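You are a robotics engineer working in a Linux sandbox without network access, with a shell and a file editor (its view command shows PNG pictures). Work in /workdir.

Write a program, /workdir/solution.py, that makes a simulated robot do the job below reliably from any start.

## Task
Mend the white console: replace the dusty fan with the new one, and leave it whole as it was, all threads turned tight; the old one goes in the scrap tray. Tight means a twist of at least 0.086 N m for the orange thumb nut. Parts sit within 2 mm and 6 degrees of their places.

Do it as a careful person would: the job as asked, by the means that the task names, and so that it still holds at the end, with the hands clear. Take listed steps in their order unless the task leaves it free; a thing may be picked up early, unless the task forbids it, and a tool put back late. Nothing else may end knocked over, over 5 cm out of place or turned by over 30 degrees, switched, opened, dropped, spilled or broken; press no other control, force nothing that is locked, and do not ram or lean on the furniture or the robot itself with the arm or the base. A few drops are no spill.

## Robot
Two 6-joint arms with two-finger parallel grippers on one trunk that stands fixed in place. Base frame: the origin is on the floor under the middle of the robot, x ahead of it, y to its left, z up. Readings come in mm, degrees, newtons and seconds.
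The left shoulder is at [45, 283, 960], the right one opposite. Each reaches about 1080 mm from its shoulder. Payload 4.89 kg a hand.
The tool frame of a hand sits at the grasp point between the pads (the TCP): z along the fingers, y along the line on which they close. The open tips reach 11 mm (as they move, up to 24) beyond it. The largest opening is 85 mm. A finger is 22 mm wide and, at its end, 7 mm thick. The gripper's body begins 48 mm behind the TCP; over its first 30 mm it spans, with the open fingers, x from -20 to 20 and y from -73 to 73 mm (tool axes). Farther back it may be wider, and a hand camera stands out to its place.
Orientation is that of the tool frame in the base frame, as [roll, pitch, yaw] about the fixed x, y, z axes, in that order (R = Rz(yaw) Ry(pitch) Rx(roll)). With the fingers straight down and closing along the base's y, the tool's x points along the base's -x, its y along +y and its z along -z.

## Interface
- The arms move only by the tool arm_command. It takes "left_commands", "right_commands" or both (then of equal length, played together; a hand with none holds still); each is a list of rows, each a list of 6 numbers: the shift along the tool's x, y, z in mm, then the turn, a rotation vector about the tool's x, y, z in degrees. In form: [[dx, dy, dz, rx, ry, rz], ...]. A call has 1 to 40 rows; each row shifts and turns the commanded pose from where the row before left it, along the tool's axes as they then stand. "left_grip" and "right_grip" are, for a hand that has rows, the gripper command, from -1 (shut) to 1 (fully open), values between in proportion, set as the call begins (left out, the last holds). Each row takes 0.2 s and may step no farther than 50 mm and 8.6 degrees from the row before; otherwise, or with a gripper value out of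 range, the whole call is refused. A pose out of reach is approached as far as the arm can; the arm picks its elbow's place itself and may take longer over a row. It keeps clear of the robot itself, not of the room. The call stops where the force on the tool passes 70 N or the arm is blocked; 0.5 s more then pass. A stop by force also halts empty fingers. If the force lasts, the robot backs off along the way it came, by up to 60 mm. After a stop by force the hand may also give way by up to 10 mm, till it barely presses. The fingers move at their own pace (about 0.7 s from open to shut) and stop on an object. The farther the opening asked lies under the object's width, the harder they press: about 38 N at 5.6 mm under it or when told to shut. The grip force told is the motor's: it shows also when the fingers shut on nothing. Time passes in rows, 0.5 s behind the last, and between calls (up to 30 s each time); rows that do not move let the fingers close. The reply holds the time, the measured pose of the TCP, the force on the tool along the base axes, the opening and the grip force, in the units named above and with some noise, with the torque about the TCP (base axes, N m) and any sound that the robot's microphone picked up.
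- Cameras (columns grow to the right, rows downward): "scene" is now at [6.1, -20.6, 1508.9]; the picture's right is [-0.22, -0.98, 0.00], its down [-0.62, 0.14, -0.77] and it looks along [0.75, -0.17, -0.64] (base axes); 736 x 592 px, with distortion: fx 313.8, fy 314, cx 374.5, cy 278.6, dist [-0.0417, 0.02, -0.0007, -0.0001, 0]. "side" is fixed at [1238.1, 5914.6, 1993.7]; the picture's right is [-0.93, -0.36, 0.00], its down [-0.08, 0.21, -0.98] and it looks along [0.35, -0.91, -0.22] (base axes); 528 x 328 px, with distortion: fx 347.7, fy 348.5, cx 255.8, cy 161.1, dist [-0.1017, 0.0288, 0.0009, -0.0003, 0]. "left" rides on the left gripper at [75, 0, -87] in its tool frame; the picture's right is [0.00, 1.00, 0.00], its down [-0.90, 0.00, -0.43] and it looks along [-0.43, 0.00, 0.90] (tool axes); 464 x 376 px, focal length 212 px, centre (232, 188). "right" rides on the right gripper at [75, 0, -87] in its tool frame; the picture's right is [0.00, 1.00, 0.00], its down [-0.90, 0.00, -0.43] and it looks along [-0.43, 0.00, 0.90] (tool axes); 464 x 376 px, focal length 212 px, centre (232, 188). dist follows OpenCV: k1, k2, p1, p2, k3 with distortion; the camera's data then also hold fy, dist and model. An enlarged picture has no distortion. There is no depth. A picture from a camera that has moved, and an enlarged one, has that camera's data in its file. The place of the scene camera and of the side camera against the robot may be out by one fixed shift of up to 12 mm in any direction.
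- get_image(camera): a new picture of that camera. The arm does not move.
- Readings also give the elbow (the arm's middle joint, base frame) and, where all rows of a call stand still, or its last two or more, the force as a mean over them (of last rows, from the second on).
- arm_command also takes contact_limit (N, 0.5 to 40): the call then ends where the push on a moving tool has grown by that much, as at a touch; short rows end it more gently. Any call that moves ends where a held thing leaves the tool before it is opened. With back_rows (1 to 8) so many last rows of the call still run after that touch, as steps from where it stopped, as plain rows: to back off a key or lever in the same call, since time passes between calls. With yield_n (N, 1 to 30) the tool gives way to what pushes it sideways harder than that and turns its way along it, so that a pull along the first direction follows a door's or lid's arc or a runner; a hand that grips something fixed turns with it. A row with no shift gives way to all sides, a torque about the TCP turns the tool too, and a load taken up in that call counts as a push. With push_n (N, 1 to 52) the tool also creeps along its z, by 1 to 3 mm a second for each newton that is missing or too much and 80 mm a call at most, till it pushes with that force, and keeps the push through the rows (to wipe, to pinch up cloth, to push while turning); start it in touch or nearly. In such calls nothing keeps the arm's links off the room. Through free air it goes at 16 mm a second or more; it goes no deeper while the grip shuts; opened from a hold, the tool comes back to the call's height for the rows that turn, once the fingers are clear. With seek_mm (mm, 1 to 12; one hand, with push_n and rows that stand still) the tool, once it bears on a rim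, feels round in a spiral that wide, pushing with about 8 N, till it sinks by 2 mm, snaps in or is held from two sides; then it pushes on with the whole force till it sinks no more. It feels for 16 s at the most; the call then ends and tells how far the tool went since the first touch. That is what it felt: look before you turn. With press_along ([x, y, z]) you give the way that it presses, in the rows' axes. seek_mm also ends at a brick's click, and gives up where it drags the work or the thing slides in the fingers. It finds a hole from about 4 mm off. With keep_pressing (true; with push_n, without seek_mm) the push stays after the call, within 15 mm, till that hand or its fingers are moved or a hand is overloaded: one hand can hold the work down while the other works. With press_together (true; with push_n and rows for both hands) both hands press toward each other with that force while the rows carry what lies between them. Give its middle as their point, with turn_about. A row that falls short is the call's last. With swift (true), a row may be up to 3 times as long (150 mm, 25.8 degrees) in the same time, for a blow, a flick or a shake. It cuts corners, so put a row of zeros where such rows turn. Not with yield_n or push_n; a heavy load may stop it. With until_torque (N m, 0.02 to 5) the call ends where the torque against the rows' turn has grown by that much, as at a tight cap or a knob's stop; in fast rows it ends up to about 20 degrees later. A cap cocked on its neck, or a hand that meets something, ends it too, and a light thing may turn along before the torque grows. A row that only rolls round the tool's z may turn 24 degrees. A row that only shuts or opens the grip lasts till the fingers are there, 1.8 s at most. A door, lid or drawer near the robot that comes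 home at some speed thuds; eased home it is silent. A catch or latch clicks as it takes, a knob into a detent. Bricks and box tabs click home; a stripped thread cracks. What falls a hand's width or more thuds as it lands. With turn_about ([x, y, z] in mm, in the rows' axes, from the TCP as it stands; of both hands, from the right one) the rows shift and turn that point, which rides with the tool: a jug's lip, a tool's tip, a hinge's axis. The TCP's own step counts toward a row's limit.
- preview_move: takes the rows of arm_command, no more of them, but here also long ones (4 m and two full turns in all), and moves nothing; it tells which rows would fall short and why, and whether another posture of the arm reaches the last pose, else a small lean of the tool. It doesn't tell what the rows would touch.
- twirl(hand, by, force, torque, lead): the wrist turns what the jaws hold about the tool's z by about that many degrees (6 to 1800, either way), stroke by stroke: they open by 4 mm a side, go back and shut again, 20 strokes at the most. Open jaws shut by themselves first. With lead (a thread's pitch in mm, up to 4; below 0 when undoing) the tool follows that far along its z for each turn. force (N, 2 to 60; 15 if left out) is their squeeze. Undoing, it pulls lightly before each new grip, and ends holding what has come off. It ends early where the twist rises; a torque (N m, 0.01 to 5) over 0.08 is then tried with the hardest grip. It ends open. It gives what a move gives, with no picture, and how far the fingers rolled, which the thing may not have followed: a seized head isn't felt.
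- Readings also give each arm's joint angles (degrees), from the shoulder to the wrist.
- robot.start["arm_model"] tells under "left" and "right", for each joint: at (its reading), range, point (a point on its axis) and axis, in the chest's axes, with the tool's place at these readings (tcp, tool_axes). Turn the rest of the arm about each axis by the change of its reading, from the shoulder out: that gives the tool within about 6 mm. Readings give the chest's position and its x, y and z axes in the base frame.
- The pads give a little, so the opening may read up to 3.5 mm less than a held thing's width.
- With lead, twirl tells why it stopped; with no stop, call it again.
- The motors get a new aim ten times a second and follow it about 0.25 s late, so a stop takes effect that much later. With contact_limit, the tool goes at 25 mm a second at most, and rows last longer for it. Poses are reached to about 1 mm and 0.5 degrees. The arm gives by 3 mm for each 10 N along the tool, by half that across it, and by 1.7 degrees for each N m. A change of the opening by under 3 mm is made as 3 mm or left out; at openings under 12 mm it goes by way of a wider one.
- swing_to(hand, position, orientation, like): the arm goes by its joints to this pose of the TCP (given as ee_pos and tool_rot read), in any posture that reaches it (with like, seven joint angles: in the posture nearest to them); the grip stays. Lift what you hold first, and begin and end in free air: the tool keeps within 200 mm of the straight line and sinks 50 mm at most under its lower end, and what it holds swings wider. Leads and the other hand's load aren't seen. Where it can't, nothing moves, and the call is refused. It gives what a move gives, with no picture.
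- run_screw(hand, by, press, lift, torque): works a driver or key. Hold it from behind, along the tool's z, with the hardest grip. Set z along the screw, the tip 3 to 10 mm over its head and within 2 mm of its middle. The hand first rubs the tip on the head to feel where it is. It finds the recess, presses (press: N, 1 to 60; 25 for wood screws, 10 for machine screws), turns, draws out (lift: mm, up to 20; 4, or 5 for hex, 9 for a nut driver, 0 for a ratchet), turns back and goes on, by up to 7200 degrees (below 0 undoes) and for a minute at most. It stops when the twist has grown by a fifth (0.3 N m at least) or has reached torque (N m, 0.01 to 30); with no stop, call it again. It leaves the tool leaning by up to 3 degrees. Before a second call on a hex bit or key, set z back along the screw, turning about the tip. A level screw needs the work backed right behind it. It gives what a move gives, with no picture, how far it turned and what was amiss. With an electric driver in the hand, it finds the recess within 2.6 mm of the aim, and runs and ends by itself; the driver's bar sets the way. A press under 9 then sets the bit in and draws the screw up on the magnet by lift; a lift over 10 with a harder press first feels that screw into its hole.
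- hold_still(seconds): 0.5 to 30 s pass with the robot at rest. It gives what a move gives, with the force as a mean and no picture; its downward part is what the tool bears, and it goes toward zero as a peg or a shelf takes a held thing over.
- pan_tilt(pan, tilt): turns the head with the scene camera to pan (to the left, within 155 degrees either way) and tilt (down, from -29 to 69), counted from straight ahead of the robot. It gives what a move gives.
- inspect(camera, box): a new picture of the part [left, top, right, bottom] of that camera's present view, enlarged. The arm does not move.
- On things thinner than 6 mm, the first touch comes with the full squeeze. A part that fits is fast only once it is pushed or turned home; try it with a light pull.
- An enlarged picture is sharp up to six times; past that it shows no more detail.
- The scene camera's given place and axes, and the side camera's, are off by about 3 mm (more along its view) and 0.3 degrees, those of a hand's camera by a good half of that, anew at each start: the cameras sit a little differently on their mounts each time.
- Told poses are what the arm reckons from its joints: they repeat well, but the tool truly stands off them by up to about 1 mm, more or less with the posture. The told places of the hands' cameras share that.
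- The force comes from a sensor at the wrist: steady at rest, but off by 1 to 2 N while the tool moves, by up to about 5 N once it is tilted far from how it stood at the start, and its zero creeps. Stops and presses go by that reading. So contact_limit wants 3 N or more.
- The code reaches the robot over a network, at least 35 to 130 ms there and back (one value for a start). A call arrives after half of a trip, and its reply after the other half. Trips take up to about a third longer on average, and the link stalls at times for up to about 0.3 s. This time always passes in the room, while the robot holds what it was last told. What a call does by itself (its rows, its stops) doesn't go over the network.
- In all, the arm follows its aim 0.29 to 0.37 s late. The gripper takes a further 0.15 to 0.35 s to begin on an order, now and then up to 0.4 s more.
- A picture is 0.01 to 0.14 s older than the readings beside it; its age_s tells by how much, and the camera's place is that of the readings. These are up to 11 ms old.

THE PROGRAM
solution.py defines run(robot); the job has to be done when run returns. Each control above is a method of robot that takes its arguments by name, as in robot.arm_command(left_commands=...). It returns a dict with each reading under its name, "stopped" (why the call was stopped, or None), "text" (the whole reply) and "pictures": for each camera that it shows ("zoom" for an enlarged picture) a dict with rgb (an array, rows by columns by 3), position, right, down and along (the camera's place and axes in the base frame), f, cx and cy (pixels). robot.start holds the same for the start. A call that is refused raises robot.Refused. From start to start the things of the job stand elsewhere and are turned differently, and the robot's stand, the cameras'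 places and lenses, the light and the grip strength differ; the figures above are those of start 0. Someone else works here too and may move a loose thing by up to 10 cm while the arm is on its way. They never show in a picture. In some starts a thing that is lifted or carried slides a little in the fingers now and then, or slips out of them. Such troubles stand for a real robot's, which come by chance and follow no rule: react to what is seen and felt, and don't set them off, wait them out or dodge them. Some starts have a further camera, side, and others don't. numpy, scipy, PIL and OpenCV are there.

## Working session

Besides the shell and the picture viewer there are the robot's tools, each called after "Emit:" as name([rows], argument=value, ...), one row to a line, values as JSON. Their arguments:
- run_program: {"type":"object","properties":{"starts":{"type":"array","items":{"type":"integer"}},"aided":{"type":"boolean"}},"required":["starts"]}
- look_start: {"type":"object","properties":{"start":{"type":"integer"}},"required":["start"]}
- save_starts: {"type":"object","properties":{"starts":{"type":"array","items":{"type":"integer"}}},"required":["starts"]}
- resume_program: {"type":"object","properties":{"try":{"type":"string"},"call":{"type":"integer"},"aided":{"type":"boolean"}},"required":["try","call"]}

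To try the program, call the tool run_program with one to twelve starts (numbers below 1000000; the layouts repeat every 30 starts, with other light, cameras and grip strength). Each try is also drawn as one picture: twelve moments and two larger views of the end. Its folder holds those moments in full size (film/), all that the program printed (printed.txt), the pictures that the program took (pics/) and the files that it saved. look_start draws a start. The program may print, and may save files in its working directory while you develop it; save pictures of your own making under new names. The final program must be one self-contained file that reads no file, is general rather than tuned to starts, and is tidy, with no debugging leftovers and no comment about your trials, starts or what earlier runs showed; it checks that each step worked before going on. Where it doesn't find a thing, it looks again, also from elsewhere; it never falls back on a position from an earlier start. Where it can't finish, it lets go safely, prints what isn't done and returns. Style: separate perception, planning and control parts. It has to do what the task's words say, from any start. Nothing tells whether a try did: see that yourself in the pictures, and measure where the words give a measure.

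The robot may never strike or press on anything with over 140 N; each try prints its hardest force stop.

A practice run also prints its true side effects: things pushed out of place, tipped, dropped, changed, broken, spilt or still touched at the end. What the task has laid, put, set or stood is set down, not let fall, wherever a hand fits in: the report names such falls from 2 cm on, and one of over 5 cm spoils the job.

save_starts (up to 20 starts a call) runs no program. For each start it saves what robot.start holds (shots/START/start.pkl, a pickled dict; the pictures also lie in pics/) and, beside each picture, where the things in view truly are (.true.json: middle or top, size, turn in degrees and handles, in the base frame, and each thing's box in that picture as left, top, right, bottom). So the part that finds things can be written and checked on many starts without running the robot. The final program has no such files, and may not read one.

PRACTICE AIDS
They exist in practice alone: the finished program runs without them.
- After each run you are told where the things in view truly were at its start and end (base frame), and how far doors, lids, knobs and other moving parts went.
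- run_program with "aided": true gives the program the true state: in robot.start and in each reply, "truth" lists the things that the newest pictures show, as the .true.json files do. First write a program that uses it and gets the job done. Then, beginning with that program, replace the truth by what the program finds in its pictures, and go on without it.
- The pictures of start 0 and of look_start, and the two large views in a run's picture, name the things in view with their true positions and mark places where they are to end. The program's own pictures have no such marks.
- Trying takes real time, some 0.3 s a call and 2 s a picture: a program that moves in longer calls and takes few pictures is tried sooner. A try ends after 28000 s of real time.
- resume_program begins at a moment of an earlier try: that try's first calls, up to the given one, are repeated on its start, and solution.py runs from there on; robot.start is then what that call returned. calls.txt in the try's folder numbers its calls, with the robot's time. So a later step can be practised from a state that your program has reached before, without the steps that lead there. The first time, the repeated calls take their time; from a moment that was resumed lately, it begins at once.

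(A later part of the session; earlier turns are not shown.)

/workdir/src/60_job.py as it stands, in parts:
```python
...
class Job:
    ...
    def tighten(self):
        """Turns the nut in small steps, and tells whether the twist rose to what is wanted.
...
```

View /workdir/dev/t.png

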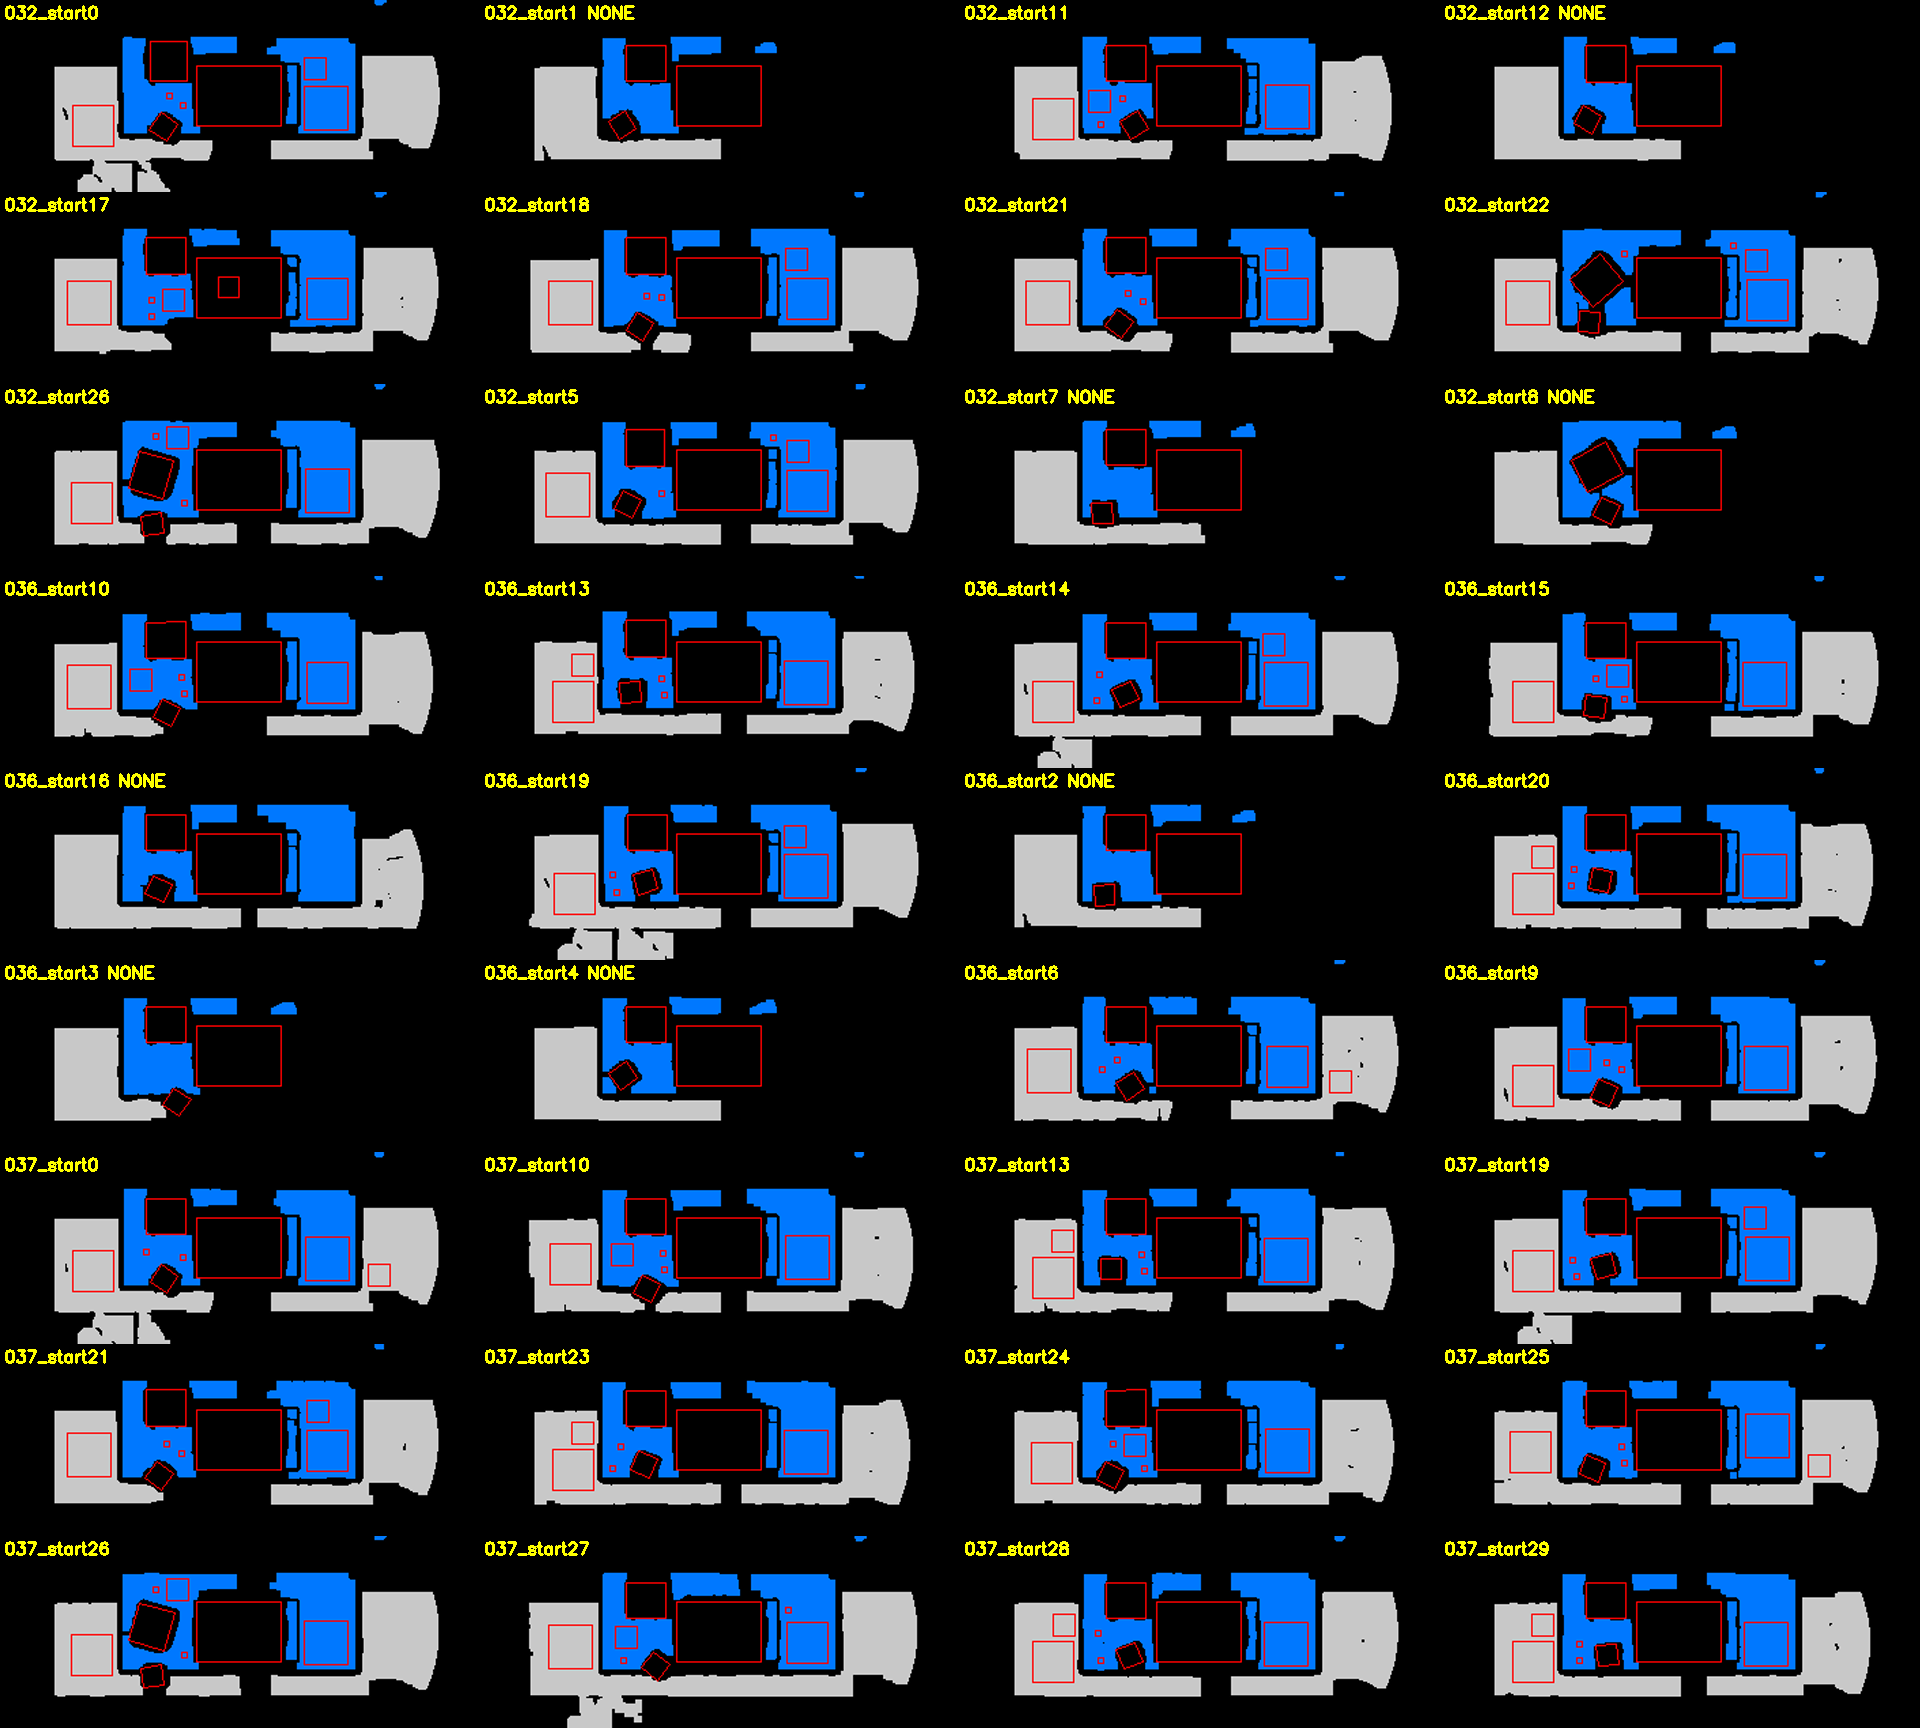

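Emit:
run_program(starts=[46,57,31,32,33,34,37,38,42,47,48,35], aided=true)

```text
start 46: the program ran to its end; ended at 769 s after 385 calls; force stops 0; side effects: none; picture: runs/038_start46/film.png
truly, at the start (base frame, mm): new fan middle [598.0, 40.0, 757.0], turned -159.0 degrees; fan hatch middle [817.0, -74.0, 821.0], turned -45.0 degrees; scrap top [732.0, 145.0, 754.0], turned -45.0 degrees; blue flat plug middle [618.0, 320.0, 749.0], turned 135.0 degrees; yellow small plug middle [640.0, 288.0, 749.0], turned 135.0 degrees; purple small plug middle [584.0, 339.0, 749.0], turned 135.0 degrees; red flat plug middle [563.0, 372.0, 749.0], turned 135.0 degrees; green small plug middle [529.0, 392.0, 749.0], turned 135.0 degrees; scrap tray middle [732.0, 145.0, 762.0], turned -45.0 degrees; purple lead middle [684.0, 439.0, 747.0]; yellow lead middle [739.0, 387.0, 747.0]; blue lead middle [720.0, 421.0, 747.0]; lead mat middle [688.0, 443.0, 742.0], turned -45.0 degrees; red lead middle [665.0, 474.0, 747.0]; green lead middle [629.0, 492.0, 747.0]; white console middle [817.0, -74.0, 784.0], turned -45.0 degrees
truly, at the end (base frame, mm): new fan middle [817.0, -74.0, 783.0], turned -135.0 degrees; fan hatch middle [817.0, -74.0, 821.0], turned -45.0 degrees; dusty fan middle [731.0, 145.0, 761.0], turned -45.0 degrees; scrap top [732.0, 145.0, 754.0], turned -45.0 degrees; white console middle [817.0, -74.0, 784.0], turned -45.0 degrees; console work board middle [838.0, -53.0, 749.0], turned -45.0 degrees; scrap tray middle [732.0, 145.0, 762.0], turned -45.0 degrees; console leaflet middle [1090.0, 140.0, 873.0], turned -33.0 degrees
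time 769.0 calls 385 views 64

start 57: the program ran to its end; ended at 814 s after 422 calls; force stops 0; side effects: none; picture: runs/038_start57/film.png
truly, at the start (base frame, mm): new fan middle [511.0, 23.0, 757.0], turned 8.0 degrees; fan hatch middle [711.0, -39.0, 821.0], turned -45.0 degrees; scrap top [626.0, 180.0, 754.0], turned -45.0 degrees; scrap tray middle [626.0, 180.0, 762.0], turned -45.0 degrees; console leaflet middle [889.0, 246.0, 873.0], turned -47.0 degrees; yellow small plug middle [534.0, 323.0, 749.0], turned 135.0 degrees; blue flat plug middle [512.0, 355.0, 749.0], turned 135.0 degrees; yellow lead middle [633.0, 423.0, 747.0]; white console middle [711.0, -39.0, 784.0], turned -45.0 degrees; purple small plug middle [478.0, 375.0, 749.0], turned 135.0 degrees; blue lead middle [614.0, 457.0, 747.0]; console work board middle [732.0, -18.0, 749.0], turned -45.0 degrees; red flat plug middle [457.0, 408.0, 749.0], turned 135.0 degrees; purple lead middle [578.0, 474.0, 747.0]; lead mat middle [582.0, 479.0, 742.0], turned -45.0 degrees; red lead middle [559.0, 509.0, 747.0]
truly, at the end (base frame, mm): new fan middle [711.0, -38.0, 783.0], turned -45.0 degrees; fan hatch middle [711.0, -39.0, 821.0], turned -45.0 degrees; dusty fan middle [624.0, 182.0, 761.0], turned -45.0 degrees; scrap top [626.0, 180.0, 754.0], turned -45.0 degrees; white console middle [711.0, -39.0, 784.0], turned -45.0 degrees; console work board middle [732.0, -18.0, 749.0], turned -45.0 degrees; scrap tray middle [626.0, 180.0, 762.0], turned -45.0 degrees; console leaflet middle [889.0, 246.0, 873.0], turned -47.0 degrees; green lead middle [523.0, 528.0, 747.0]
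time 813.6 calls 422 views 61

start 31: the program ran to its end; ended at 782 s after 398 calls; force stops 0; side effects: none; picture: runs/038_start31/film.png
truly, at the start (base frame, mm): new fan middle [520.0, 100.0, 757.0], turned -12.0 degrees; fan hatch middle [781.0, -39.0, 821.0], turned -45.0 degrees; scrap top [697.0, 180.0, 754.0], turned -45.0 degrees; yellow small plug middle [604.0, 323.0, 749.0], turned 135.0 degrees; blue flat plug middle [583.0, 355.0, 749.0], turned 135.0 degrees; purple small plug middle [549.0, 375.0, 749.0], turned 135.0 degrees; red flat plug middle [528.0, 408.0, 749.0], turned 135.0 degrees; yellow lead middle [704.0, 423.0, 747.0]; scrap tray middle [697.0, 180.0, 762.0], turned -45.0 degrees; blue lead middle [684.0, 457.0, 747.0]; purple lead middle [648.0, 474.0, 747.0]; green small plug middle [494.0, 428.0, 749.0], turned 135.0 degrees; lead mat middle [653.0, 479.0, 742.0], turned -45.0 degrees; red lead middle [629.0, 509.0, 747.0]; green lead middle [594.0, 528.0, 747.0]; yellow flat plug middle [806.0, 524.0, 749.0], turned -45.0 degrees
truly, at the end (base frame, mm): new fan middle [782.0, -38.0, 783.0], turned -45.0 degrees; fan hatch middle [781.0, -39.0, 821.0], turned -45.0 degrees; dusty fan middle [695.0, 182.0, 761.0], turned -45.0 degrees; scrap top [696.0, 180.0, 754.0], turned -45.0 degrees; white console middle [781.0, -39.0, 784.0], turned -45.0 degrees; console work board middle [803.0, -18.0, 749.0], turned -45.0 degrees; scrap tray middle [696.0, 180.0, 762.0], turned -45.0 degrees; console leaflet middle [1046.0, 231.0, 873.0], turned -29.0 degrees
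Setback: the fingers did not get hold of the hatch.
time 782.4 calls 398 views 68

start 32: the program ran to its end; ended at 762 s after 382 calls; force stops 0; side effects: none; picture: runs/038_start32/film.png
truly, at the start (base frame, mm): new fan middle [522.0, 91.0, 757.0], turned -133.0 degrees; fan hatch middle [781.0, -39.0, 821.0], turned -45.0 degrees; scrap top [697.0, 180.0, 754.0], turned -45.0 degrees; yellow small plug middle [604.0, 323.0, 749.0], turned 135.0 degrees; scrap tray middle [697.0, 180.0, 762.0], turned -45.0 degrees; blue flat plug middle [583.0, 355.0, 749.0], turned 135.0 degrees; purple small plug middle [549.0, 375.0, 749.0], turned 135.0 degrees; red flat plug middle [528.0, 408.0, 749.0], turned 135.0 degrees; green small plug middle [494.0, 428.0, 749.0], turned 135.0 degrees; white console middle [781.0, -39.0, 784.0], turned -45.0 degrees; yellow lead middle [704.0, 423.0, 747.0]; console work board middle [803.0, -18.0, 749.0], turned -45.0 degrees; purple lead middle [648.0, 474.0, 747.0]; blue lead middle [684.0, 457.0, 747.0]; lead mat middle [653.0, 479.0, 742.0], turned -45.0 degrees; red lead middle [629.0, 509.0, 747.0]
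truly, at the end (base frame, mm): new fan middle [782.0, -38.0, 783.0], turned -135.0 degrees; fan hatch middle [781.0, -39.0, 821.0], turned -45.0 degrees; dusty fan middle [696.0, 181.0, 761.0], turned -45.0 degrees; scrap top [697.0, 180.0, 754.0], turned -45.0 degrees; white console middle [781.0, -39.0, 784.0], turned -45.0 degrees; console work board middle [803.0, -18.0, 749.0], turned -45.0 degrees; scrap tray middle [697.0, 180.0, 762.0], turned -45.0 degrees; console leaflet middle [1039.0, 165.0, 873.0], turned -43.0 degrees
time 761.9 calls 382 views 61

start 33: the program ran to its end; ended at 751 s after 379 calls; force stops 0; side effects: none; picture: runs/038_start33/film.png
truly, at the start (base frame, mm): new fan middle [555.0, -146.0, 755.0], turned 99.0 degrees; fan hatch middle [781.0, -180.0, 821.0], turned -45.0 degrees; scrap top [697.0, 39.0, 754.0], turned -45.0 degrees; white console middle [781.0, -180.0, 784.0], turned -45.0 degrees; yellow small plug middle [604.0, 182.0, 749.0], turned 135.0 degrees; blue flat plug middle [583.0, 214.0, 749.0], turned 135.0 degrees; scrap tray middle [697.0, 39.0, 762.0], turned -45.0 degrees; purple small plug middle [549.0, 233.0, 749.0], turned 135.0 degrees; red flat plug middle [528.0, 266.0, 749.0], turned 135.0 degrees; console work board middle [803.0, -159.0, 749.0], turned -45.0 degrees; green small plug middle [494.0, 286.0, 749.0], turned 135.0 degrees; yellow lead middle [704.0, 281.0, 747.0]
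truly, at the end (base frame, mm): new fan middle [781.0, -180.0, 783.0], turned 135.0 degrees; fan hatch middle [781.0, -181.0, 821.0], turned -45.0 degrees; dusty fan middle [695.0, 40.0, 761.0], turned -45.0 degrees; scrap top [696.0, 39.0, 754.0], turned -45.0 degrees; white console middle [781.0, -181.0, 784.0], turned -45.0 degrees; console work board middle [803.0, -159.0, 749.0], turned -45.0 degrees; scrap tray middle [696.0, 39.0, 762.0], turned -45.0 degrees; console leaflet middle [1069.0, 42.0, 873.0], turned -35.0 degrees
time 750.7 calls 379 views 61

start 34: the program ran to its end; ended at 794 s after 403 calls; force stops 0; side effects: none; picture: runs/038_start34/film.png
truly, at the start (base frame, mm): new fan middle [613.0, 47.0, 757.0], turned 82.0 degrees; fan hatch middle [852.0, -110.0, 821.0], turned -45.0 degrees; scrap top [767.0, 110.0, 754.0], turned -45.0 degrees; yellow small plug middle [675.0, 252.0, 749.0], turned 135.0 degrees; purple small plug middle [619.0, 304.0, 749.0], turned 135.0 degrees; blue flat plug middle [654.0, 285.0, 749.0], turned 135.0 degrees; red flat plug middle [599.0, 337.0, 749.0], turned 135.0 degrees; scrap tray middle [767.0, 110.0, 762.0], turned -45.0 degrees; green small plug middle [565.0, 357.0, 749.0], turned 135.0 degrees; yellow lead middle [775.0, 352.0, 747.0]; purple lead middle [719.0, 404.0, 747.0]
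truly, at the end (base frame, mm): new fan middle [853.0, -109.0, 783.0], turned 45.0 degrees; fan hatch middle [852.0, -110.0, 821.0], turned -45.0 degrees; dusty fan middle [766.0, 110.0, 761.0], turned -45.0 degrees; scrap top [767.0, 110.0, 754.0], turned -45.0 degrees; white console middle [852.0, -110.0, 784.0], turned -45.0 degrees; console work board middle [873.0, -88.0, 749.0], turned -45.0 degrees; scrap tray middle [767.0, 110.0, 762.0], turned -45.0 degrees; console leaflet middle [1107.0, 164.0, 873.0], turned -56.0 degrees
time 793.9 calls 403 views 64

start 37: the program ran to its end; ended at 822 s after 410 calls; force stops 0; side effects: none; picture: runs/038_start37/film.png
truly, at the start (base frame, mm): new fan middle [548.0, 128.0, 757.0], turned 46.0 degrees; fan hatch middle [817.0, -4.0, 821.0], turned -45.0 degrees; scrap top [732.0, 216.0, 754.0], turned -45.0 degrees; yellow small plug middle [640.0, 358.0, 749.0], turned 135.0 degrees; blue flat plug middle [618.0, 391.0, 749.0], turned 135.0 degrees; purple small plug middle [584.0, 410.0, 749.0], turned 135.0 degrees; scrap tray middle [732.0, 216.0, 762.0], turned -45.0 degrees; red flat plug middle [563.0, 443.0, 749.0], turned 135.0 degrees; green small plug middle [529.0, 463.0, 749.0], turned 135.0 degrees; yellow lead middle [739.0, 458.0, 747.0]; blue lead middle [720.0, 492.0, 747.0]; purple lead middle [684.0, 510.0, 747.0]; lead mat middle [688.0, 514.0, 742.0], turned -45.0 degrees; red lead middle [665.0, 544.0, 747.0]; green lead middle [629.0, 563.0, 747.0]; white console middle [817.0, -4.0, 784.0], turned -45.0 degrees
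truly, at the end (base frame, mm): new fan middle [816.0, -5.0, 783.0], turned 45.0 degrees; fan hatch middle [816.0, -4.0, 821.0], turned -45.0 degrees; dusty fan middle [722.0, 208.0, 761.0], turned -135.0 degrees; scrap top [732.0, 216.0, 754.0], turned -45.0 degrees; white console middle [816.0, -4.0, 784.0], turned -45.0 degrees; console work board middle [838.0, 18.0, 749.0], turned -45.0 degrees; scrap tray middle [732.0, 216.0, 762.0], turned -45.0 degrees; console leaflet middle [1012.0, 252.0, 873.0], turned -40.0 degrees
Setback: the arm did not get to where it was sent.
time 821.9 calls 410 views 66

start 38: the program ran to its end; ended at 784 s after 408 calls; force stops 0; side effects: none; picture: runs/038_start38/film.png
truly, at the start (base frame, mm): new fan middle [636.0, -23.0, 757.0], turned -161.0 degrees; fan hatch middle [852.0, -110.0, 821.0], turned -45.0 degrees; scrap top [708.0, 88.0, 754.0], turned 164.0 degrees; blue flat plug middle [654.0, 285.0, 749.0], turned 135.0 degrees; purple small plug middle [619.0, 304.0, 749.0], turned 135.0 degrees; yellow small plug middle [675.0, 252.0, 749.0], turned 135.0 degrees; red flat plug middle [599.0, 337.0, 749.0], turned 135.0 degrees; green small plug middle [565.0, 357.0, 749.0], turned 135.0 degrees; scrap tray middle [708.0, 88.0, 762.0], turned 164.0 degrees; purple lead middle [719.0, 404.0, 747.0]; yellow lead middle [775.0, 352.0, 747.0]; blue lead middle [755.0, 386.0, 747.0]; lead mat middle [723.0, 408.0, 742.0], turned -45.0 degrees; red lead middle [700.0, 438.0, 747.0]; green lead middle [665.0, 457.0, 747.0]; white console middle [852.0, -110.0, 784.0], turned -45.0 degrees
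truly, at the end (base frame, mm): new fan middle [853.0, -109.0, 783.0], turned -135.0 degrees; fan hatch middle [852.0, -110.0, 821.0], turned -45.0 degrees; dusty fan middle [707.0, 89.0, 761.0], turned -105.0 degrees; scrap top [708.0, 88.0, 754.0], turned 164.0 degrees; white console middle [852.0, -110.0, 784.0], turned -45.0 degrees; console work board middle [873.0, -88.0, 749.0], turned -45.0 degrees; scrap tray middle [708.0, 88.0, 762.0], turned 164.0 degrees; console leaflet middle [1047.0, 156.0, 873.0], turned -49.0 degrees
Setback: the arm did not get to where it was sent.
time 784.0 calls 408 views 66

start 42: the program ran to its end; ended at 806 s after 415 calls; force stops 0; side effects: none; picture: runs/038_start42/film.png
truly, at the start (base frame, mm): new fan middle [612.0, 101.0, 757.0], turned 15.0 degrees; fan hatch middle [852.0, -39.0, 821.0], turned -45.0 degrees; scrap top [767.0, 180.0, 754.0], turned -45.0 degrees; blue flat plug middle [654.0, 355.0, 749.0], turned 135.0 degrees; yellow small plug middle [675.0, 323.0, 749.0], turned 135.0 degrees; purple small plug middle [619.0, 375.0, 749.0], turned 135.0 degrees; red flat plug middle [599.0, 408.0, 749.0], turned 135.0 degrees; green small plug middle [565.0, 428.0, 749.0], turned 135.0 degrees; yellow lead middle [775.0, 423.0, 747.0]; purple lead middle [719.0, 474.0, 747.0]; blue lead middle [755.0, 457.0, 747.0]; lead mat middle [723.0, 479.0, 742.0], turned -45.0 degrees; red lead middle [700.0, 509.0, 747.0]; green lead middle [665.0, 528.0, 747.0]; scrap tray middle [767.0, 180.0, 762.0], turned -45.0 degrees; purple flat plug middle [821.0, 576.0, 749.0], turned -45.0 degrees
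truly, at the end (base frame, mm): new fan middle [852.0, -40.0, 783.0], turned 45.0 degrees; fan hatch middle [852.0, -40.0, 821.0], turned -45.0 degrees; dusty fan middle [758.0, 173.0, 761.0], turned 45.0 degrees; scrap top [767.0, 180.0, 754.0], turned -45.0 degrees; white console middle [852.0, -40.0, 784.0], turned -45.0 degrees; console work board middle [873.0, -18.0, 749.0], turned -45.0 degrees; scrap tray middle [767.0, 180.0, 762.0], turned -45.0 degrees; console leaflet middle [1037.0, 275.0, 873.0], turned -46.0 degrees
Setback: the guard slipped out of the fingers.
time 806.1 calls 415 views 69

start 47: the program ran to its end; ended at 911 s after 448 calls; force stops 0; side effects: none; picture: runs/038_start47/film.png
truly, at the start (base frame, mm): new fan middle [496.0, 0.0, 756.0], turned 138.0 degrees; fan hatch middle [711.0, -39.0, 821.0], turned -45.0 degrees; scrap top [626.0, 180.0, 754.0], turned -45.0 degrees; scrap tray middle [626.0, 180.0, 762.0], turned -45.0 degrees; yellow small plug middle [534.0, 323.0, 749.0], turned 135.0 degrees; blue flat plug middle [512.0, 355.0, 749.0], turned 135.0 degrees; purple small plug middle [478.0, 375.0, 749.0], turned 135.0 degrees; red flat plug middle [457.0, 408.0, 749.0], turned 135.0 degrees; green small plug middle [423.0, 428.0, 749.0], turned 135.0 degrees; white console middle [711.0, -39.0, 784.0], turned -45.0 degrees; yellow lead middle [633.0, 423.0, 747.0]; blue lead middle [614.0, 457.0, 747.0]; purple lead middle [578.0, 474.0, 747.0]; lead mat middle [582.0, 479.0, 742.0], turned -45.0 degrees
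truly, at the end (base frame, mm): new fan middle [711.0, -39.0, 783.0], turned -135.0 degrees; fan hatch middle [710.0, -39.0, 821.0], turned -45.0 degrees; dusty fan middle [625.0, 181.0, 761.0], turned -45.0 degrees; scrap top [626.0, 180.0, 754.0], turned -45.0 degrees; white console middle [710.0, -39.0, 784.0], turned -45.0 degrees; console work board middle [732.0, -18.0, 749.0], turned -45.0 degrees; scrap tray middle [626.0, 180.0, 762.0], turned -45.0 degrees; console leaflet middle [919.0, 295.0, 873.0], turned -40.0 degrees; green lead middle [523.0, 528.0, 747.0]
Setback: the hatch slipped out of the fingers.
time 911.1 calls 448 views 64

start 48: the program ran to its end; ended at 928 s after 474 calls; force stops 0; side effects: none; picture: runs/038_start48/film.png
truly, at the start (base frame, mm): new fan middle [311.0, -298.0, 757.0], turned -33.0 degrees; fan hatch middle [425.0, -530.0, 821.0], turned -90.0 degrees; scrap top [520.0, -315.0, 754.0], turned -90.0 degrees; white console middle [425.0, -530.0, 784.0], turned -90.0 degrees; console work board middle [455.0, -530.0, 749.0], turned -90.0 degrees; purple small plug middle [553.0, -73.0, 749.0], turned 90.0 degrees; red flat plug middle [562.0, -35.0, 749.0], turned 90.0 degrees; blue flat plug middle [564.0, -111.0, 749.0], turned 90.0 degrees; green small plug middle [552.0, 3.0, 749.0], turned 90.0 degrees; yellow small plug middle [556.0, -149.0, 749.0], turned 90.0 degrees; purple lead middle [694.0, -73.0, 747.0]; scrap tray middle [520.0, -315.0, 762.0], turned -90.0 degrees; green lead middle [693.0, 3.0, 747.0]; lead mat middle [700.0, -73.0, 742.0], turned -90.0 degrees; red lead middle [705.0, -35.0, 747.0]; yellow lead middle [697.0, -149.0, 747.0]
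truly, at the end (base frame, mm): new fan middle [425.0, -530.0, 783.0], turned 0.0 degrees; fan hatch middle [425.0, -530.0, 821.0], turned -90.0 degrees; dusty fan middle [521.0, -313.0, 761.0], turned -90.0 degrees; scrap top [520.0, -315.0, 754.0], turned -90.0 degrees; white console middle [425.0, -530.0, 784.0], turned -90.0 degrees; console work board middle [455.0, -530.0, 749.0], turned -90.0 degrees; scrap tray middle [520.0, -315.0, 762.0], turned -90.0 degrees; console leaflet middle [744.0, -430.0, 873.0], turned -96.0 degrees
time 927.9 calls 474 views 61

start 35: the program ran to its end; ended at 748 s after 388 calls; force stops 0; side effects: none; picture: runs/038_start35/film.png
truly, at the start (base frame, mm): new fan middle [354.0, -213.0, 757.0], turned -120.0 degrees; fan hatch middle [425.0, -480.0, 821.0], turned -90.0 degrees; scrap top [520.0, -265.0, 754.0], turned -90.0 degrees; white console middle [425.0, -480.0, 784.0], turned -90.0 degrees; yellow small plug middle [556.0, -99.0, 749.0], turned 90.0 degrees; blue flat plug middle [564.0, -61.0, 749.0], turned 90.0 degrees; purple small plug middle [553.0, -23.0, 749.0], turned 90.0 degrees; red flat plug middle [561.0, 15.0, 749.0], turned 90.0 degrees; console work board middle [455.0, -480.0, 749.0], turned -90.0 degrees; green small plug middle [552.0, 53.0, 749.0], turned 90.0 degrees; scrap tray middle [520.0, -265.0, 762.0], turned -90.0 degrees; yellow lead middle [697.0, -99.0, 747.0]; purple lead middle [694.0, -23.0, 747.0]; blue lead middle [707.0, -61.0, 747.0]; lead mat middle [700.0, -23.0, 742.0], turned -90.0 degrees; red lead middle [705.0, 15.0, 747.0]
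truly, at the end (base frame, mm): new fan middle [426.0, -481.0, 783.0], turned -90.0 degrees; fan hatch middle [425.0, -480.0, 821.0], turned -90.0 degrees; dusty fan middle [520.0, -264.0, 761.0], turned -90.0 degrees; scrap top [520.0, -265.0, 754.0], turned -90.0 degrees; white console middle [425.0, -480.0, 784.0], turned -90.0 degrees; console work board middle [455.0, -480.0, 749.0], turned -90.0 degrees; scrap tray middle [520.0, -265.0, 762.0], turned -90.0 degrees; console leaflet middle [782.0, -436.0, 873.0], turned -96.0 degrees
time 747.6 calls 388 views 61
```

```bash
cd /workdir; cat > dev/sum.py <<'E'
import sys,glob,re,os
os.chdir('/workdir')
for d in sorted(sum((glob.glob(f'runs/{p}*') for p in sys.argv[1:]),[])):
    log=open(d+'/log.txt').read(); L=log.split('\n')
    steps=[int(x) for x in re.findall(r'STEP \d+ call (\d+)',log)]
    tz=[]
    for m in re.finditer(r'^tighten.*\n((?:(?:  #|      TRUE).*\n)+)',log,re.M):
        t=[float(x) for x in re.findall(r'Tz (\S+)',m.group(1))]
        k=[i for i,l in enumerate(re.findall(r'  #.*',m.group(1))) if "'t_grip': -0.4" in l]
        k=k[0] if k else len(t)
        tz.append('%.2f(%d)'%(t[k-1]-t[0],k))
    last={}
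    for m in re.finditer(r'TRUE (.*?) \[(.*?)\] y(\S+) t\S+ tilt (\S+)',log):
        p=[float(x) for x in m.group(2).split()]; name=m.group(1)
        if 'nut' in name:
            if max(abs(p[0]),abs(p[1]))>60: continue
            name='nut+' if p[0]>0 else 'nut-'
        last[name]='%s(%.0f,%.0f,%.1f)'%(name.split()[-1],*p)
    print(d[5:],'calls',[b-a for a,b in zip(steps,steps[1:])],'Tz',*tz,'|',*[last.get(k,'?') for k in('new fan','fan guard','nut-','nut+','dust filter','fan hatch')])
E
python3 dev/sum.py 037 038; for r in 37 38; do n=$(grep -n "!!" runs/038_start$r/log.txt | head -1 | cut -d: -f1); dev/fl 038_start$r $((n-8)) $((n+14)) 230; echo; done
```

```text
037_start0 calls [14, 6, 15, 16, 35, 33, 17, 29, 23, 25, 87, 58, 20, 20] Tz 0.13(13) 0.14(15) | fan(-1,-0,-41.0) guard(-1,-0,-8.0) nut-(-26,-26,-23.9) nut+(24,24,-24.1) filter(-1,0,3.0) hatch(-1,0,-4.0)
037_start10 calls [14, 6, 15, 16, 33, 33, 17, 33, 28, 25, 60, 56, 23, 21] Tz 0.12(14) 0.20(12) | fan(-0,1,-41.1) guard(0,0,-8.2) nut-(-25,-24,-24.3) nut+(25,25,-24.1) filter(1,-0,-17.2) hatch(-0,1,-5.2)
037_start13 calls [14, 6, 15, 16, 33, 35, 17, 33, 22, 46, 58, 57, 20, 22] Tz 0.16(12) 0.15(13) | fan(0,0,-41.5) guard(0,-0,-8.5) nut-(-24,-25,-24.5) nut+(25,25,-24.5) filter(0,1,-17.5) hatch(0,-0,-4.5)
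037_start19 calls [14, 6, 15, 16, 33, 34, 17, 29, 24, 22, 78, 77, 20, 46] Tz 0.02(14) 0.18(14) 0.02(14) 0.17(16) | fan(1,0,-41.8) guard(1,-0,-26.7) nut-(-24,-25,-24.7) nut+(26,25,-24.7) filter(1,-0,2.3) hatch(1,-0,-5.7)
037_start21 calls [14, 6, 15, 16, 36, 34, 17, 29, 26, 23, 60, 61, 21, 22] Tz 0.13(13) 0.13(14) | fan(-0,-0,-42.5) guard(1,-1,-27.5) nut-(-26,-26,-25.5) nut+(26,24,-25.6) filter(0,-0,-18.6) hatch(0,-0,-6.6)
037_start23 calls [14, 6, 15, 16, 36, 33, 18, 29, 25, 23, 54, 63, 20, 21] Tz 0.12(11) 0.12(13) | fan(0,-0,-42.3) guard(-0,0,-9.3) nut-(-24,-25,-25.2) nut+(25,24,-25.3) filter(1,0,-18.3) hatch(0,-0,-5.3)
037_start24 calls [14, 6, 15, 16, 52, 33, 17, 29, 24, 22, 78, 75, 21, 36] Tz 0.00(14) 0.13(15) 0.00(14) 0.17(17) | fan(-0,0,-42.0) guard(-0,0,-9.1) nut-(-24,-25,-25.0) nut+(25,25,-24.9) filter(1,0,-18.0) hatch(0,-0,-5.0)
037_start25 calls [14, 6, 15, 16, 33, 33, 17, 29, 24, 25, 54, 57, 22, 23] Tz 0.12(11) 0.13(11) | fan(-0,-0,-41.5) guard(-0,-0,-26.6) nut-(-24,-26,-24.6) nut+(26,25,-24.5) filter(1,-0,-17.5) hatch(0,-1,-5.5)
037_start26 calls [14, 6, 15, 16, 35, 33, 17, 29, 23, 22, 59, 57, 21, 24] Tz 0.13(13) 0.14(13) | fan(1,0,-41.3) guard(2,-1,-9.2) nut-(-24,-26,-24.2) nut+(26,24,-24.1) filter(1,-1,0.8) hatch(1,-1,-0.2)
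037_start27 calls [14] Tz | fan(511,23,750.0) ? ? ? ? hatch(711,-39,812.0)
037_start28 calls [14, 6, 15, 16, 33, 33, 17, 29, 22, 25, 63, 59, 23, 22] Tz 0.16(15) 0.13(14) | fan(-1,-0,-41.8) guard(-1,1,-26.8) nut-(-25,-25,-24.7) nut+(24,25,-24.8) filter(-0,-1,-17.6) hatch(-1,0,-4.7)
037_start29 calls [14, 6, 15, 16, 35, 35, 17, 29, 49, 23, 59, 62, 21, 22] Tz 0.16(14) 0.13(14) | fan(-1,-0,-41.8) guard(-1,1,-26.7) nut-(-25,-25,-24.7) nut+(25,26,-24.8) filter(1,1,-17.7) hatch(0,0,-5.7)
038_start31 calls [14, 6, 15, 16, 33, 33, 17, 29, 22, 25, 52, 59, 22, 44] Tz 0.14(7) 0.17(15) | fan(1,0,-41.7) guard(-0,-0,-26.8) nut-(-24,-25,-24.7) nut+(26,25,-24.7) filter(1,-0,0.3) hatch(0,-1,-4.8)
038_start32 calls [14, 6, 15, 16, 35, 36, 17, 29, 22, 23, 64, 52, 21, 21] Tz 0.14(18) 0.13(9) | fan(-0,1,-42.0) guard(0,-0,-9.0) nut-(-25,-25,-25.0) nut+(26,25,-24.9) filter(1,0,-18.0) hatch(0,-0,-5.0)
038_start33 calls [14, 6, 15, 16, 35, 33, 17, 29, 23, 25, 55, 58, 21, 21] Tz 0.19(12) 0.12(13) | fan(-0,0,-41.8) guard(1,1,-8.7) nut-(-25,-24,-24.7) nut+(25,24,-24.7) filter(-0,0,1.2) hatch(1,-0,-5.8)
038_start34 calls [14, 12, 15, 16, 33, 33, 17, 29, 22, 24, 74, 58, 22, 23] Tz 0.00(14) 0.23(13) 0.13(14) | fan(-0,1,-41.5) guard(-1,1,-26.5) nut-(-25,-25,-24.6) nut+(26,25,-24.6) filter(1,1,-17.5) hatch(0,-0,-4.5)
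038_start35 calls [14, 6, 15, 16, 33, 34, 17, 29, 24, 24, 63, 58, 20, 20] Tz 0.17(14) 0.13(14) | fan(1,1,-41.5) guard(1,-0,-26.5) nut-(-25,-25,-24.5) nut+(25,25,-24.5) filter(1,1,-17.4) hatch(1,0,-4.5)
038_start37 calls [14, 12, 15, 16, 33, 33, 17, 29, 22, 25, 65, 57, 21, 40] Tz 0.13(16) 0.13(11) | fan(-1,0,-41.4) guard(1,1,-26.4) nut-(-26,-24,-24.4) nut+(24,25,-24.3) filter(1,1,-17.4) hatch(-1,1,-4.6)
038_start38 calls [14, 12, 15, 16, 33, 33, 17, 29, 22, 22, 59, 62, 20, 43] Tz 0.14(14) 0.13(14) | fan(1,0,-41.9) guard(0,1,-27.1) nut-(-25,-25,-24.9) nut+(26,25,-25.0) filter(0,1,-17.9) hatch(0,-1,-5.0)
038_start42 calls [14, 12, 15, 16, 35, 35, 17, 29, 23, 44, 60, 62, 21, 21] Tz 0.12(13) 0.16(15) | fan(0,-0,-41.7) guard(1,1,-26.6) nut-(-24,-25,-24.7) nut+(26,25,-24.7) filter(1,0,-17.7) hatch(0,-0,-5.7)
038_start46 calls [14, 12, 15, 16, 33, 33, 17, 29, 24, 23, 59, 58, 20, 21] Tz 0.12(13) 0.13(14) | fan(-0,0,-42.0) guard(0,-0,-27.0) nut-(-25,-25,-24.9) nut+(24,25,-25.1) filter(0,0,2.0) hatch(1,1,-1.0)
038_start47 calls [14, 6, 15, 16, 33, 33, 17, 33, 24, 24, 58, 105, 21, 34] Tz 0.12(11) 0.00(14) 0.06(40) 0.21(4) | fan(-0,1,-41.3) guard(0,0,-26.3) nut-(-25,-24,-24.3) nut+(24,26,-24.2) filter(1,2,1.8) hatch(-0,1,-5.2)
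038_start48 calls [14, 6, 15, 16, 36, 33, 17, 33, 25, 22, 106, 91, 23, 22] Tz 0.02(14) 0.01(14) 0.01(14) 0.12(12) 0.00(14) 0.01(14) 0.15(14) | fan(-0,1,-42.0) guard(-0,-0,-9.0) nut-(-25,-25,-24.9) nut+(24,25,-25.0) filter(0,0,1.1) hatch(0,0,-4.9)
038_start57 calls [14, 6, 15, 16, 33, 33, 17, 33, 23, 23, 79, 71, 24, 20] Tz -0.01(14) 0.14(16) 0.03(14) 0.21(8) | fan(-1,1,-41.9) guard(-1,1,-26.6) nut-(-25,-26,-24.6) nut+(25,24,-24.8) filter(-1,0,-17.7) hatch(-1,-1,-4.7)
  #375 t768  n9 {'_limit': 4.0} [ 0.43  1.   31.89] y-0.21 t0.38 j65 F [0.1, -0.2, -0.4] Tz -0.01 w 14.0 38.0 stopped in row 7 touch
      TRUE fan hatch [-0.48  2.   -0.5 ] y-0.21 t0.13 tilt 0 {}
  #376 t772  n2 {'push_n': 25, 'eek_mm': 3} [ 0.43  0.17 25.89] y-0.11 t0.42 j65 F [-0.1, -0.7, 1.1] Tz -0.01 w 14.0 37.7 stopped in row 2 it sank and bears again, or is held from two sides the right tool went since the first touc
      TRUE fan hatch [-0.49  0.59 -5.51] y-0.21 t0.13 tilt 0 {}
  #377 t774  n6 {'_limit': 25} [ 0.43  0.17 25.79] y-0.11 t0.42 j65 F [-4.1, -3.0, 23.1] Tz -0.02 w 14.0 37.8 
  #378 t776  n1 {'t_grip': -0.48} [ 0.43  0.17 25.79] y-0.11 t0.42 j65 F [0.2, -0.5, -0.3] Tz 0.0 w 22.0 0.1 
  #379 t777  n2 {} [ 0.36 -0.21 36.69] y-0.11 t0.42 j65 F [0.6, 0.4, 0.1] Tz -0.05 w 22.0 0.1 
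  #380 t778  n3 {} [ 0.36 -0.21 36.59] y-0.11 t0.42 j65 F [0.6, 0.3, 0.3] Tz -0.05 w 22.0 0.0 
!! put_in Blocked the arm did not get to where it was sent
put_in hatch t778 #380
take hatch t778 #380
  #381 t780  n2 {} [ 0.36  0.04 50.59] y-0.11 t0.42 j65 F [0.3, -1.0, -0.4] Tz -0.04 w 22.0 0.1 
  #382 t782  n3 {'t_grip': 1.0} [ 0.36  0.04 50.29] y-0.11 t0.07 j65 F [0.5, -0.2, -0.3] Tz -0.02 w 85.2 0.1 
    fit v59 CONSOLE [ 0.   -0.09  0.08] y0.00 t0.05 vs guess [ 0.   -0.09  0.08 -0.01 -0.04  0.  ] q [1.0, 0.89, 0.87, 0.81] seen 0.96 0.1s
    fit v59 HATCH [ 0.1   0.03 -5.86] y0.02 t0.26 vs guess [ 0.1   0.03  0.14 -0.02  0.26  0.02] q [1.0, 0.26, 0.23] seen 0.91 0.1s
close_on hatch t782 #383
  #384 t784  n3 {'t_grip': -0.41} [ 0.46  0.06 49.42] y0.29 t0.08 j64 F [0.7, -0.4, 0.0] Tz -0.03 w 24.8 0.1 
  #385 t785  n2 {'_limit': 6} [-0.18 -0.42 42.11] y-0.11 t0.46 j65 F [0.4, 0.4, 0.6] Tz -0.02 w 24.8 0.1 
  #386 t787  n7 {'_limit': 6} [-0.33  0.19 25.12] y-0.11 t0.46 j65 F [0.9, 0.2, 0.1] Tz -0.01 w 24.8 0.2 
  #387 t788  n1 {'t_grip': -0.64} [-0.33  0.19 25.12] y-0.11 t0.46 j65 F [1.0, 0.0, 0.1] Tz 0.0 w 15.6 0.0 
  #388 t790  n1 {'t_grip': -1.0} [-0.41 -0.03 25.12] y-0.11 t0.36 j65 F [0.0, -0.2, 0.3] Tz -0.02 w 14.0 37.7 
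    held [ 0.59  0.    0.42 -0.   -0.1   0.  ]

      TRUE fan hatch [-0.57  0.22  8.08] y0.02 t0.06 tilt 0 {}
  #370 t726  n8 {'_limit': 4.0} [ 0.8   0.14 29.38] y-0.08 t0.62 j57 F [-0.5, -1.2, -1.0] Tz 0.08 w 14.0 38.2 stopped in row 6 touch
      TRUE fan hatch [ 0.84  0.22 -2.92] y0.02 t0.06 tilt 1 {}
  #371 t733  n2 {'push_n': 25, 'eek_mm': 3} [ 0.37  0.   25.18] y-0.48 t0.13 j58 F [-0.7, -0.2, 1.2] Tz 0.03 w 14.0 37.9 stopped in row 2 it sank and bears again, or is held from two sides the right tool went since the first touch
  #372 t735  n6 {'_limit': 25} [ 0.37  0.   25.18] y-0.38 t0.23 j58 F [-4.5, -2.5, 22.0] Tz 0.0 w 14.0 37.1 
  #373 t738  n1 {'t_grip': -0.48} [ 0.37  0.   25.18] y-0.38 t0.13 j58 F [-0.8, -0.6, -0.9] Tz 0.01 w 22.1 0.1 
  #374 t739  n2 {} [ 0.38 -0.   36.78] y-0.38 t0.13 j58 F [-0.3, -0.1, -1.6] Tz 0.0 w 22.1 0.0 
  #375 t740  n3 {} [ 0.38 -0.   36.78] y-0.38 t0.13 j58 F [-0.5, 0.0, -1.3] Tz -0.01 w 22.1 0.1 
!! put_in Blocked the arm did not get to where it was sent
put_in hatch t740 #375
take hatch t740 #375
  #376 t741  n2 {} [ 0.53 -0.29 50.38] y-0.38 t0.13 j58 F [-0.5, -0.5, -1.1] Tz 0.0 w 22.1 0.1 
  #377 t743  n3 {'t_grip': 1.0} [ 0.18 -0.08 50.18] y0.02 t0.13 j57 F [-0.6, -0.5, -1.2] Tz 0.0 w 84.8 0.1 
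    fit v59 CONSOLE [-0.05 -0.23  0.06] y-0.01 t0.03 vs guess [-0.05 -0.23  0.06 -0.   -0.03 -0.01] q [0.99, 0.88, 0.87, 0.81] seen 0.95 0.1s
    fit v59 HATCH [ 0.04 -0.01 -5.9 ] y-0.34 t0.08 vs guess [ 0.04 -0.01  0.1   0.04  0.07 -0.34] q [1.0, 0.28, 0.27] seen 0.91 0.1s
close_on hatch t743 #378
  #379 t744  n3 {'t_grip': -0.41} [ 0.18 -0.06 49.61] y-0.47 t0.47 j58 F [-0.1, -0.7, -1.2] Tz 0.01 w 25.5 0.1 
  #380 t746  n3 {'_limit': 6} [ 0.1   0.29 41.61] y-0.47 t0.15 j58 F [-0.4, -0.2, -0.5] Tz 0.02 w 25.2 0.1 
  #381 t748  n7 {'_limit': 6} [ 0.01  0.37 25.41] y-0.47 t0.15 j58 F [-0.2, -0.1, -0.5] Tz 0.02 w 25.2 0.0 
  #382 t749  n1 {'t_grip': -0.64} [ 0.01  0.37 25.41] y-0.47 t0.15 j58 F [0.0, -0.3, -0.3] Tz 0.02 w 15.1 0.0 
  #383 t750  n1 {'t_grip': -1.0} [ 0.08  0.3  25.41] y-0.47 t0.08 j58 F [-0.5, 0.1, -0.6] Tz 0.03 w 14.0 37.4 
    held [ 0.01  0.    0.09 -0.    0.    0.  ]
```

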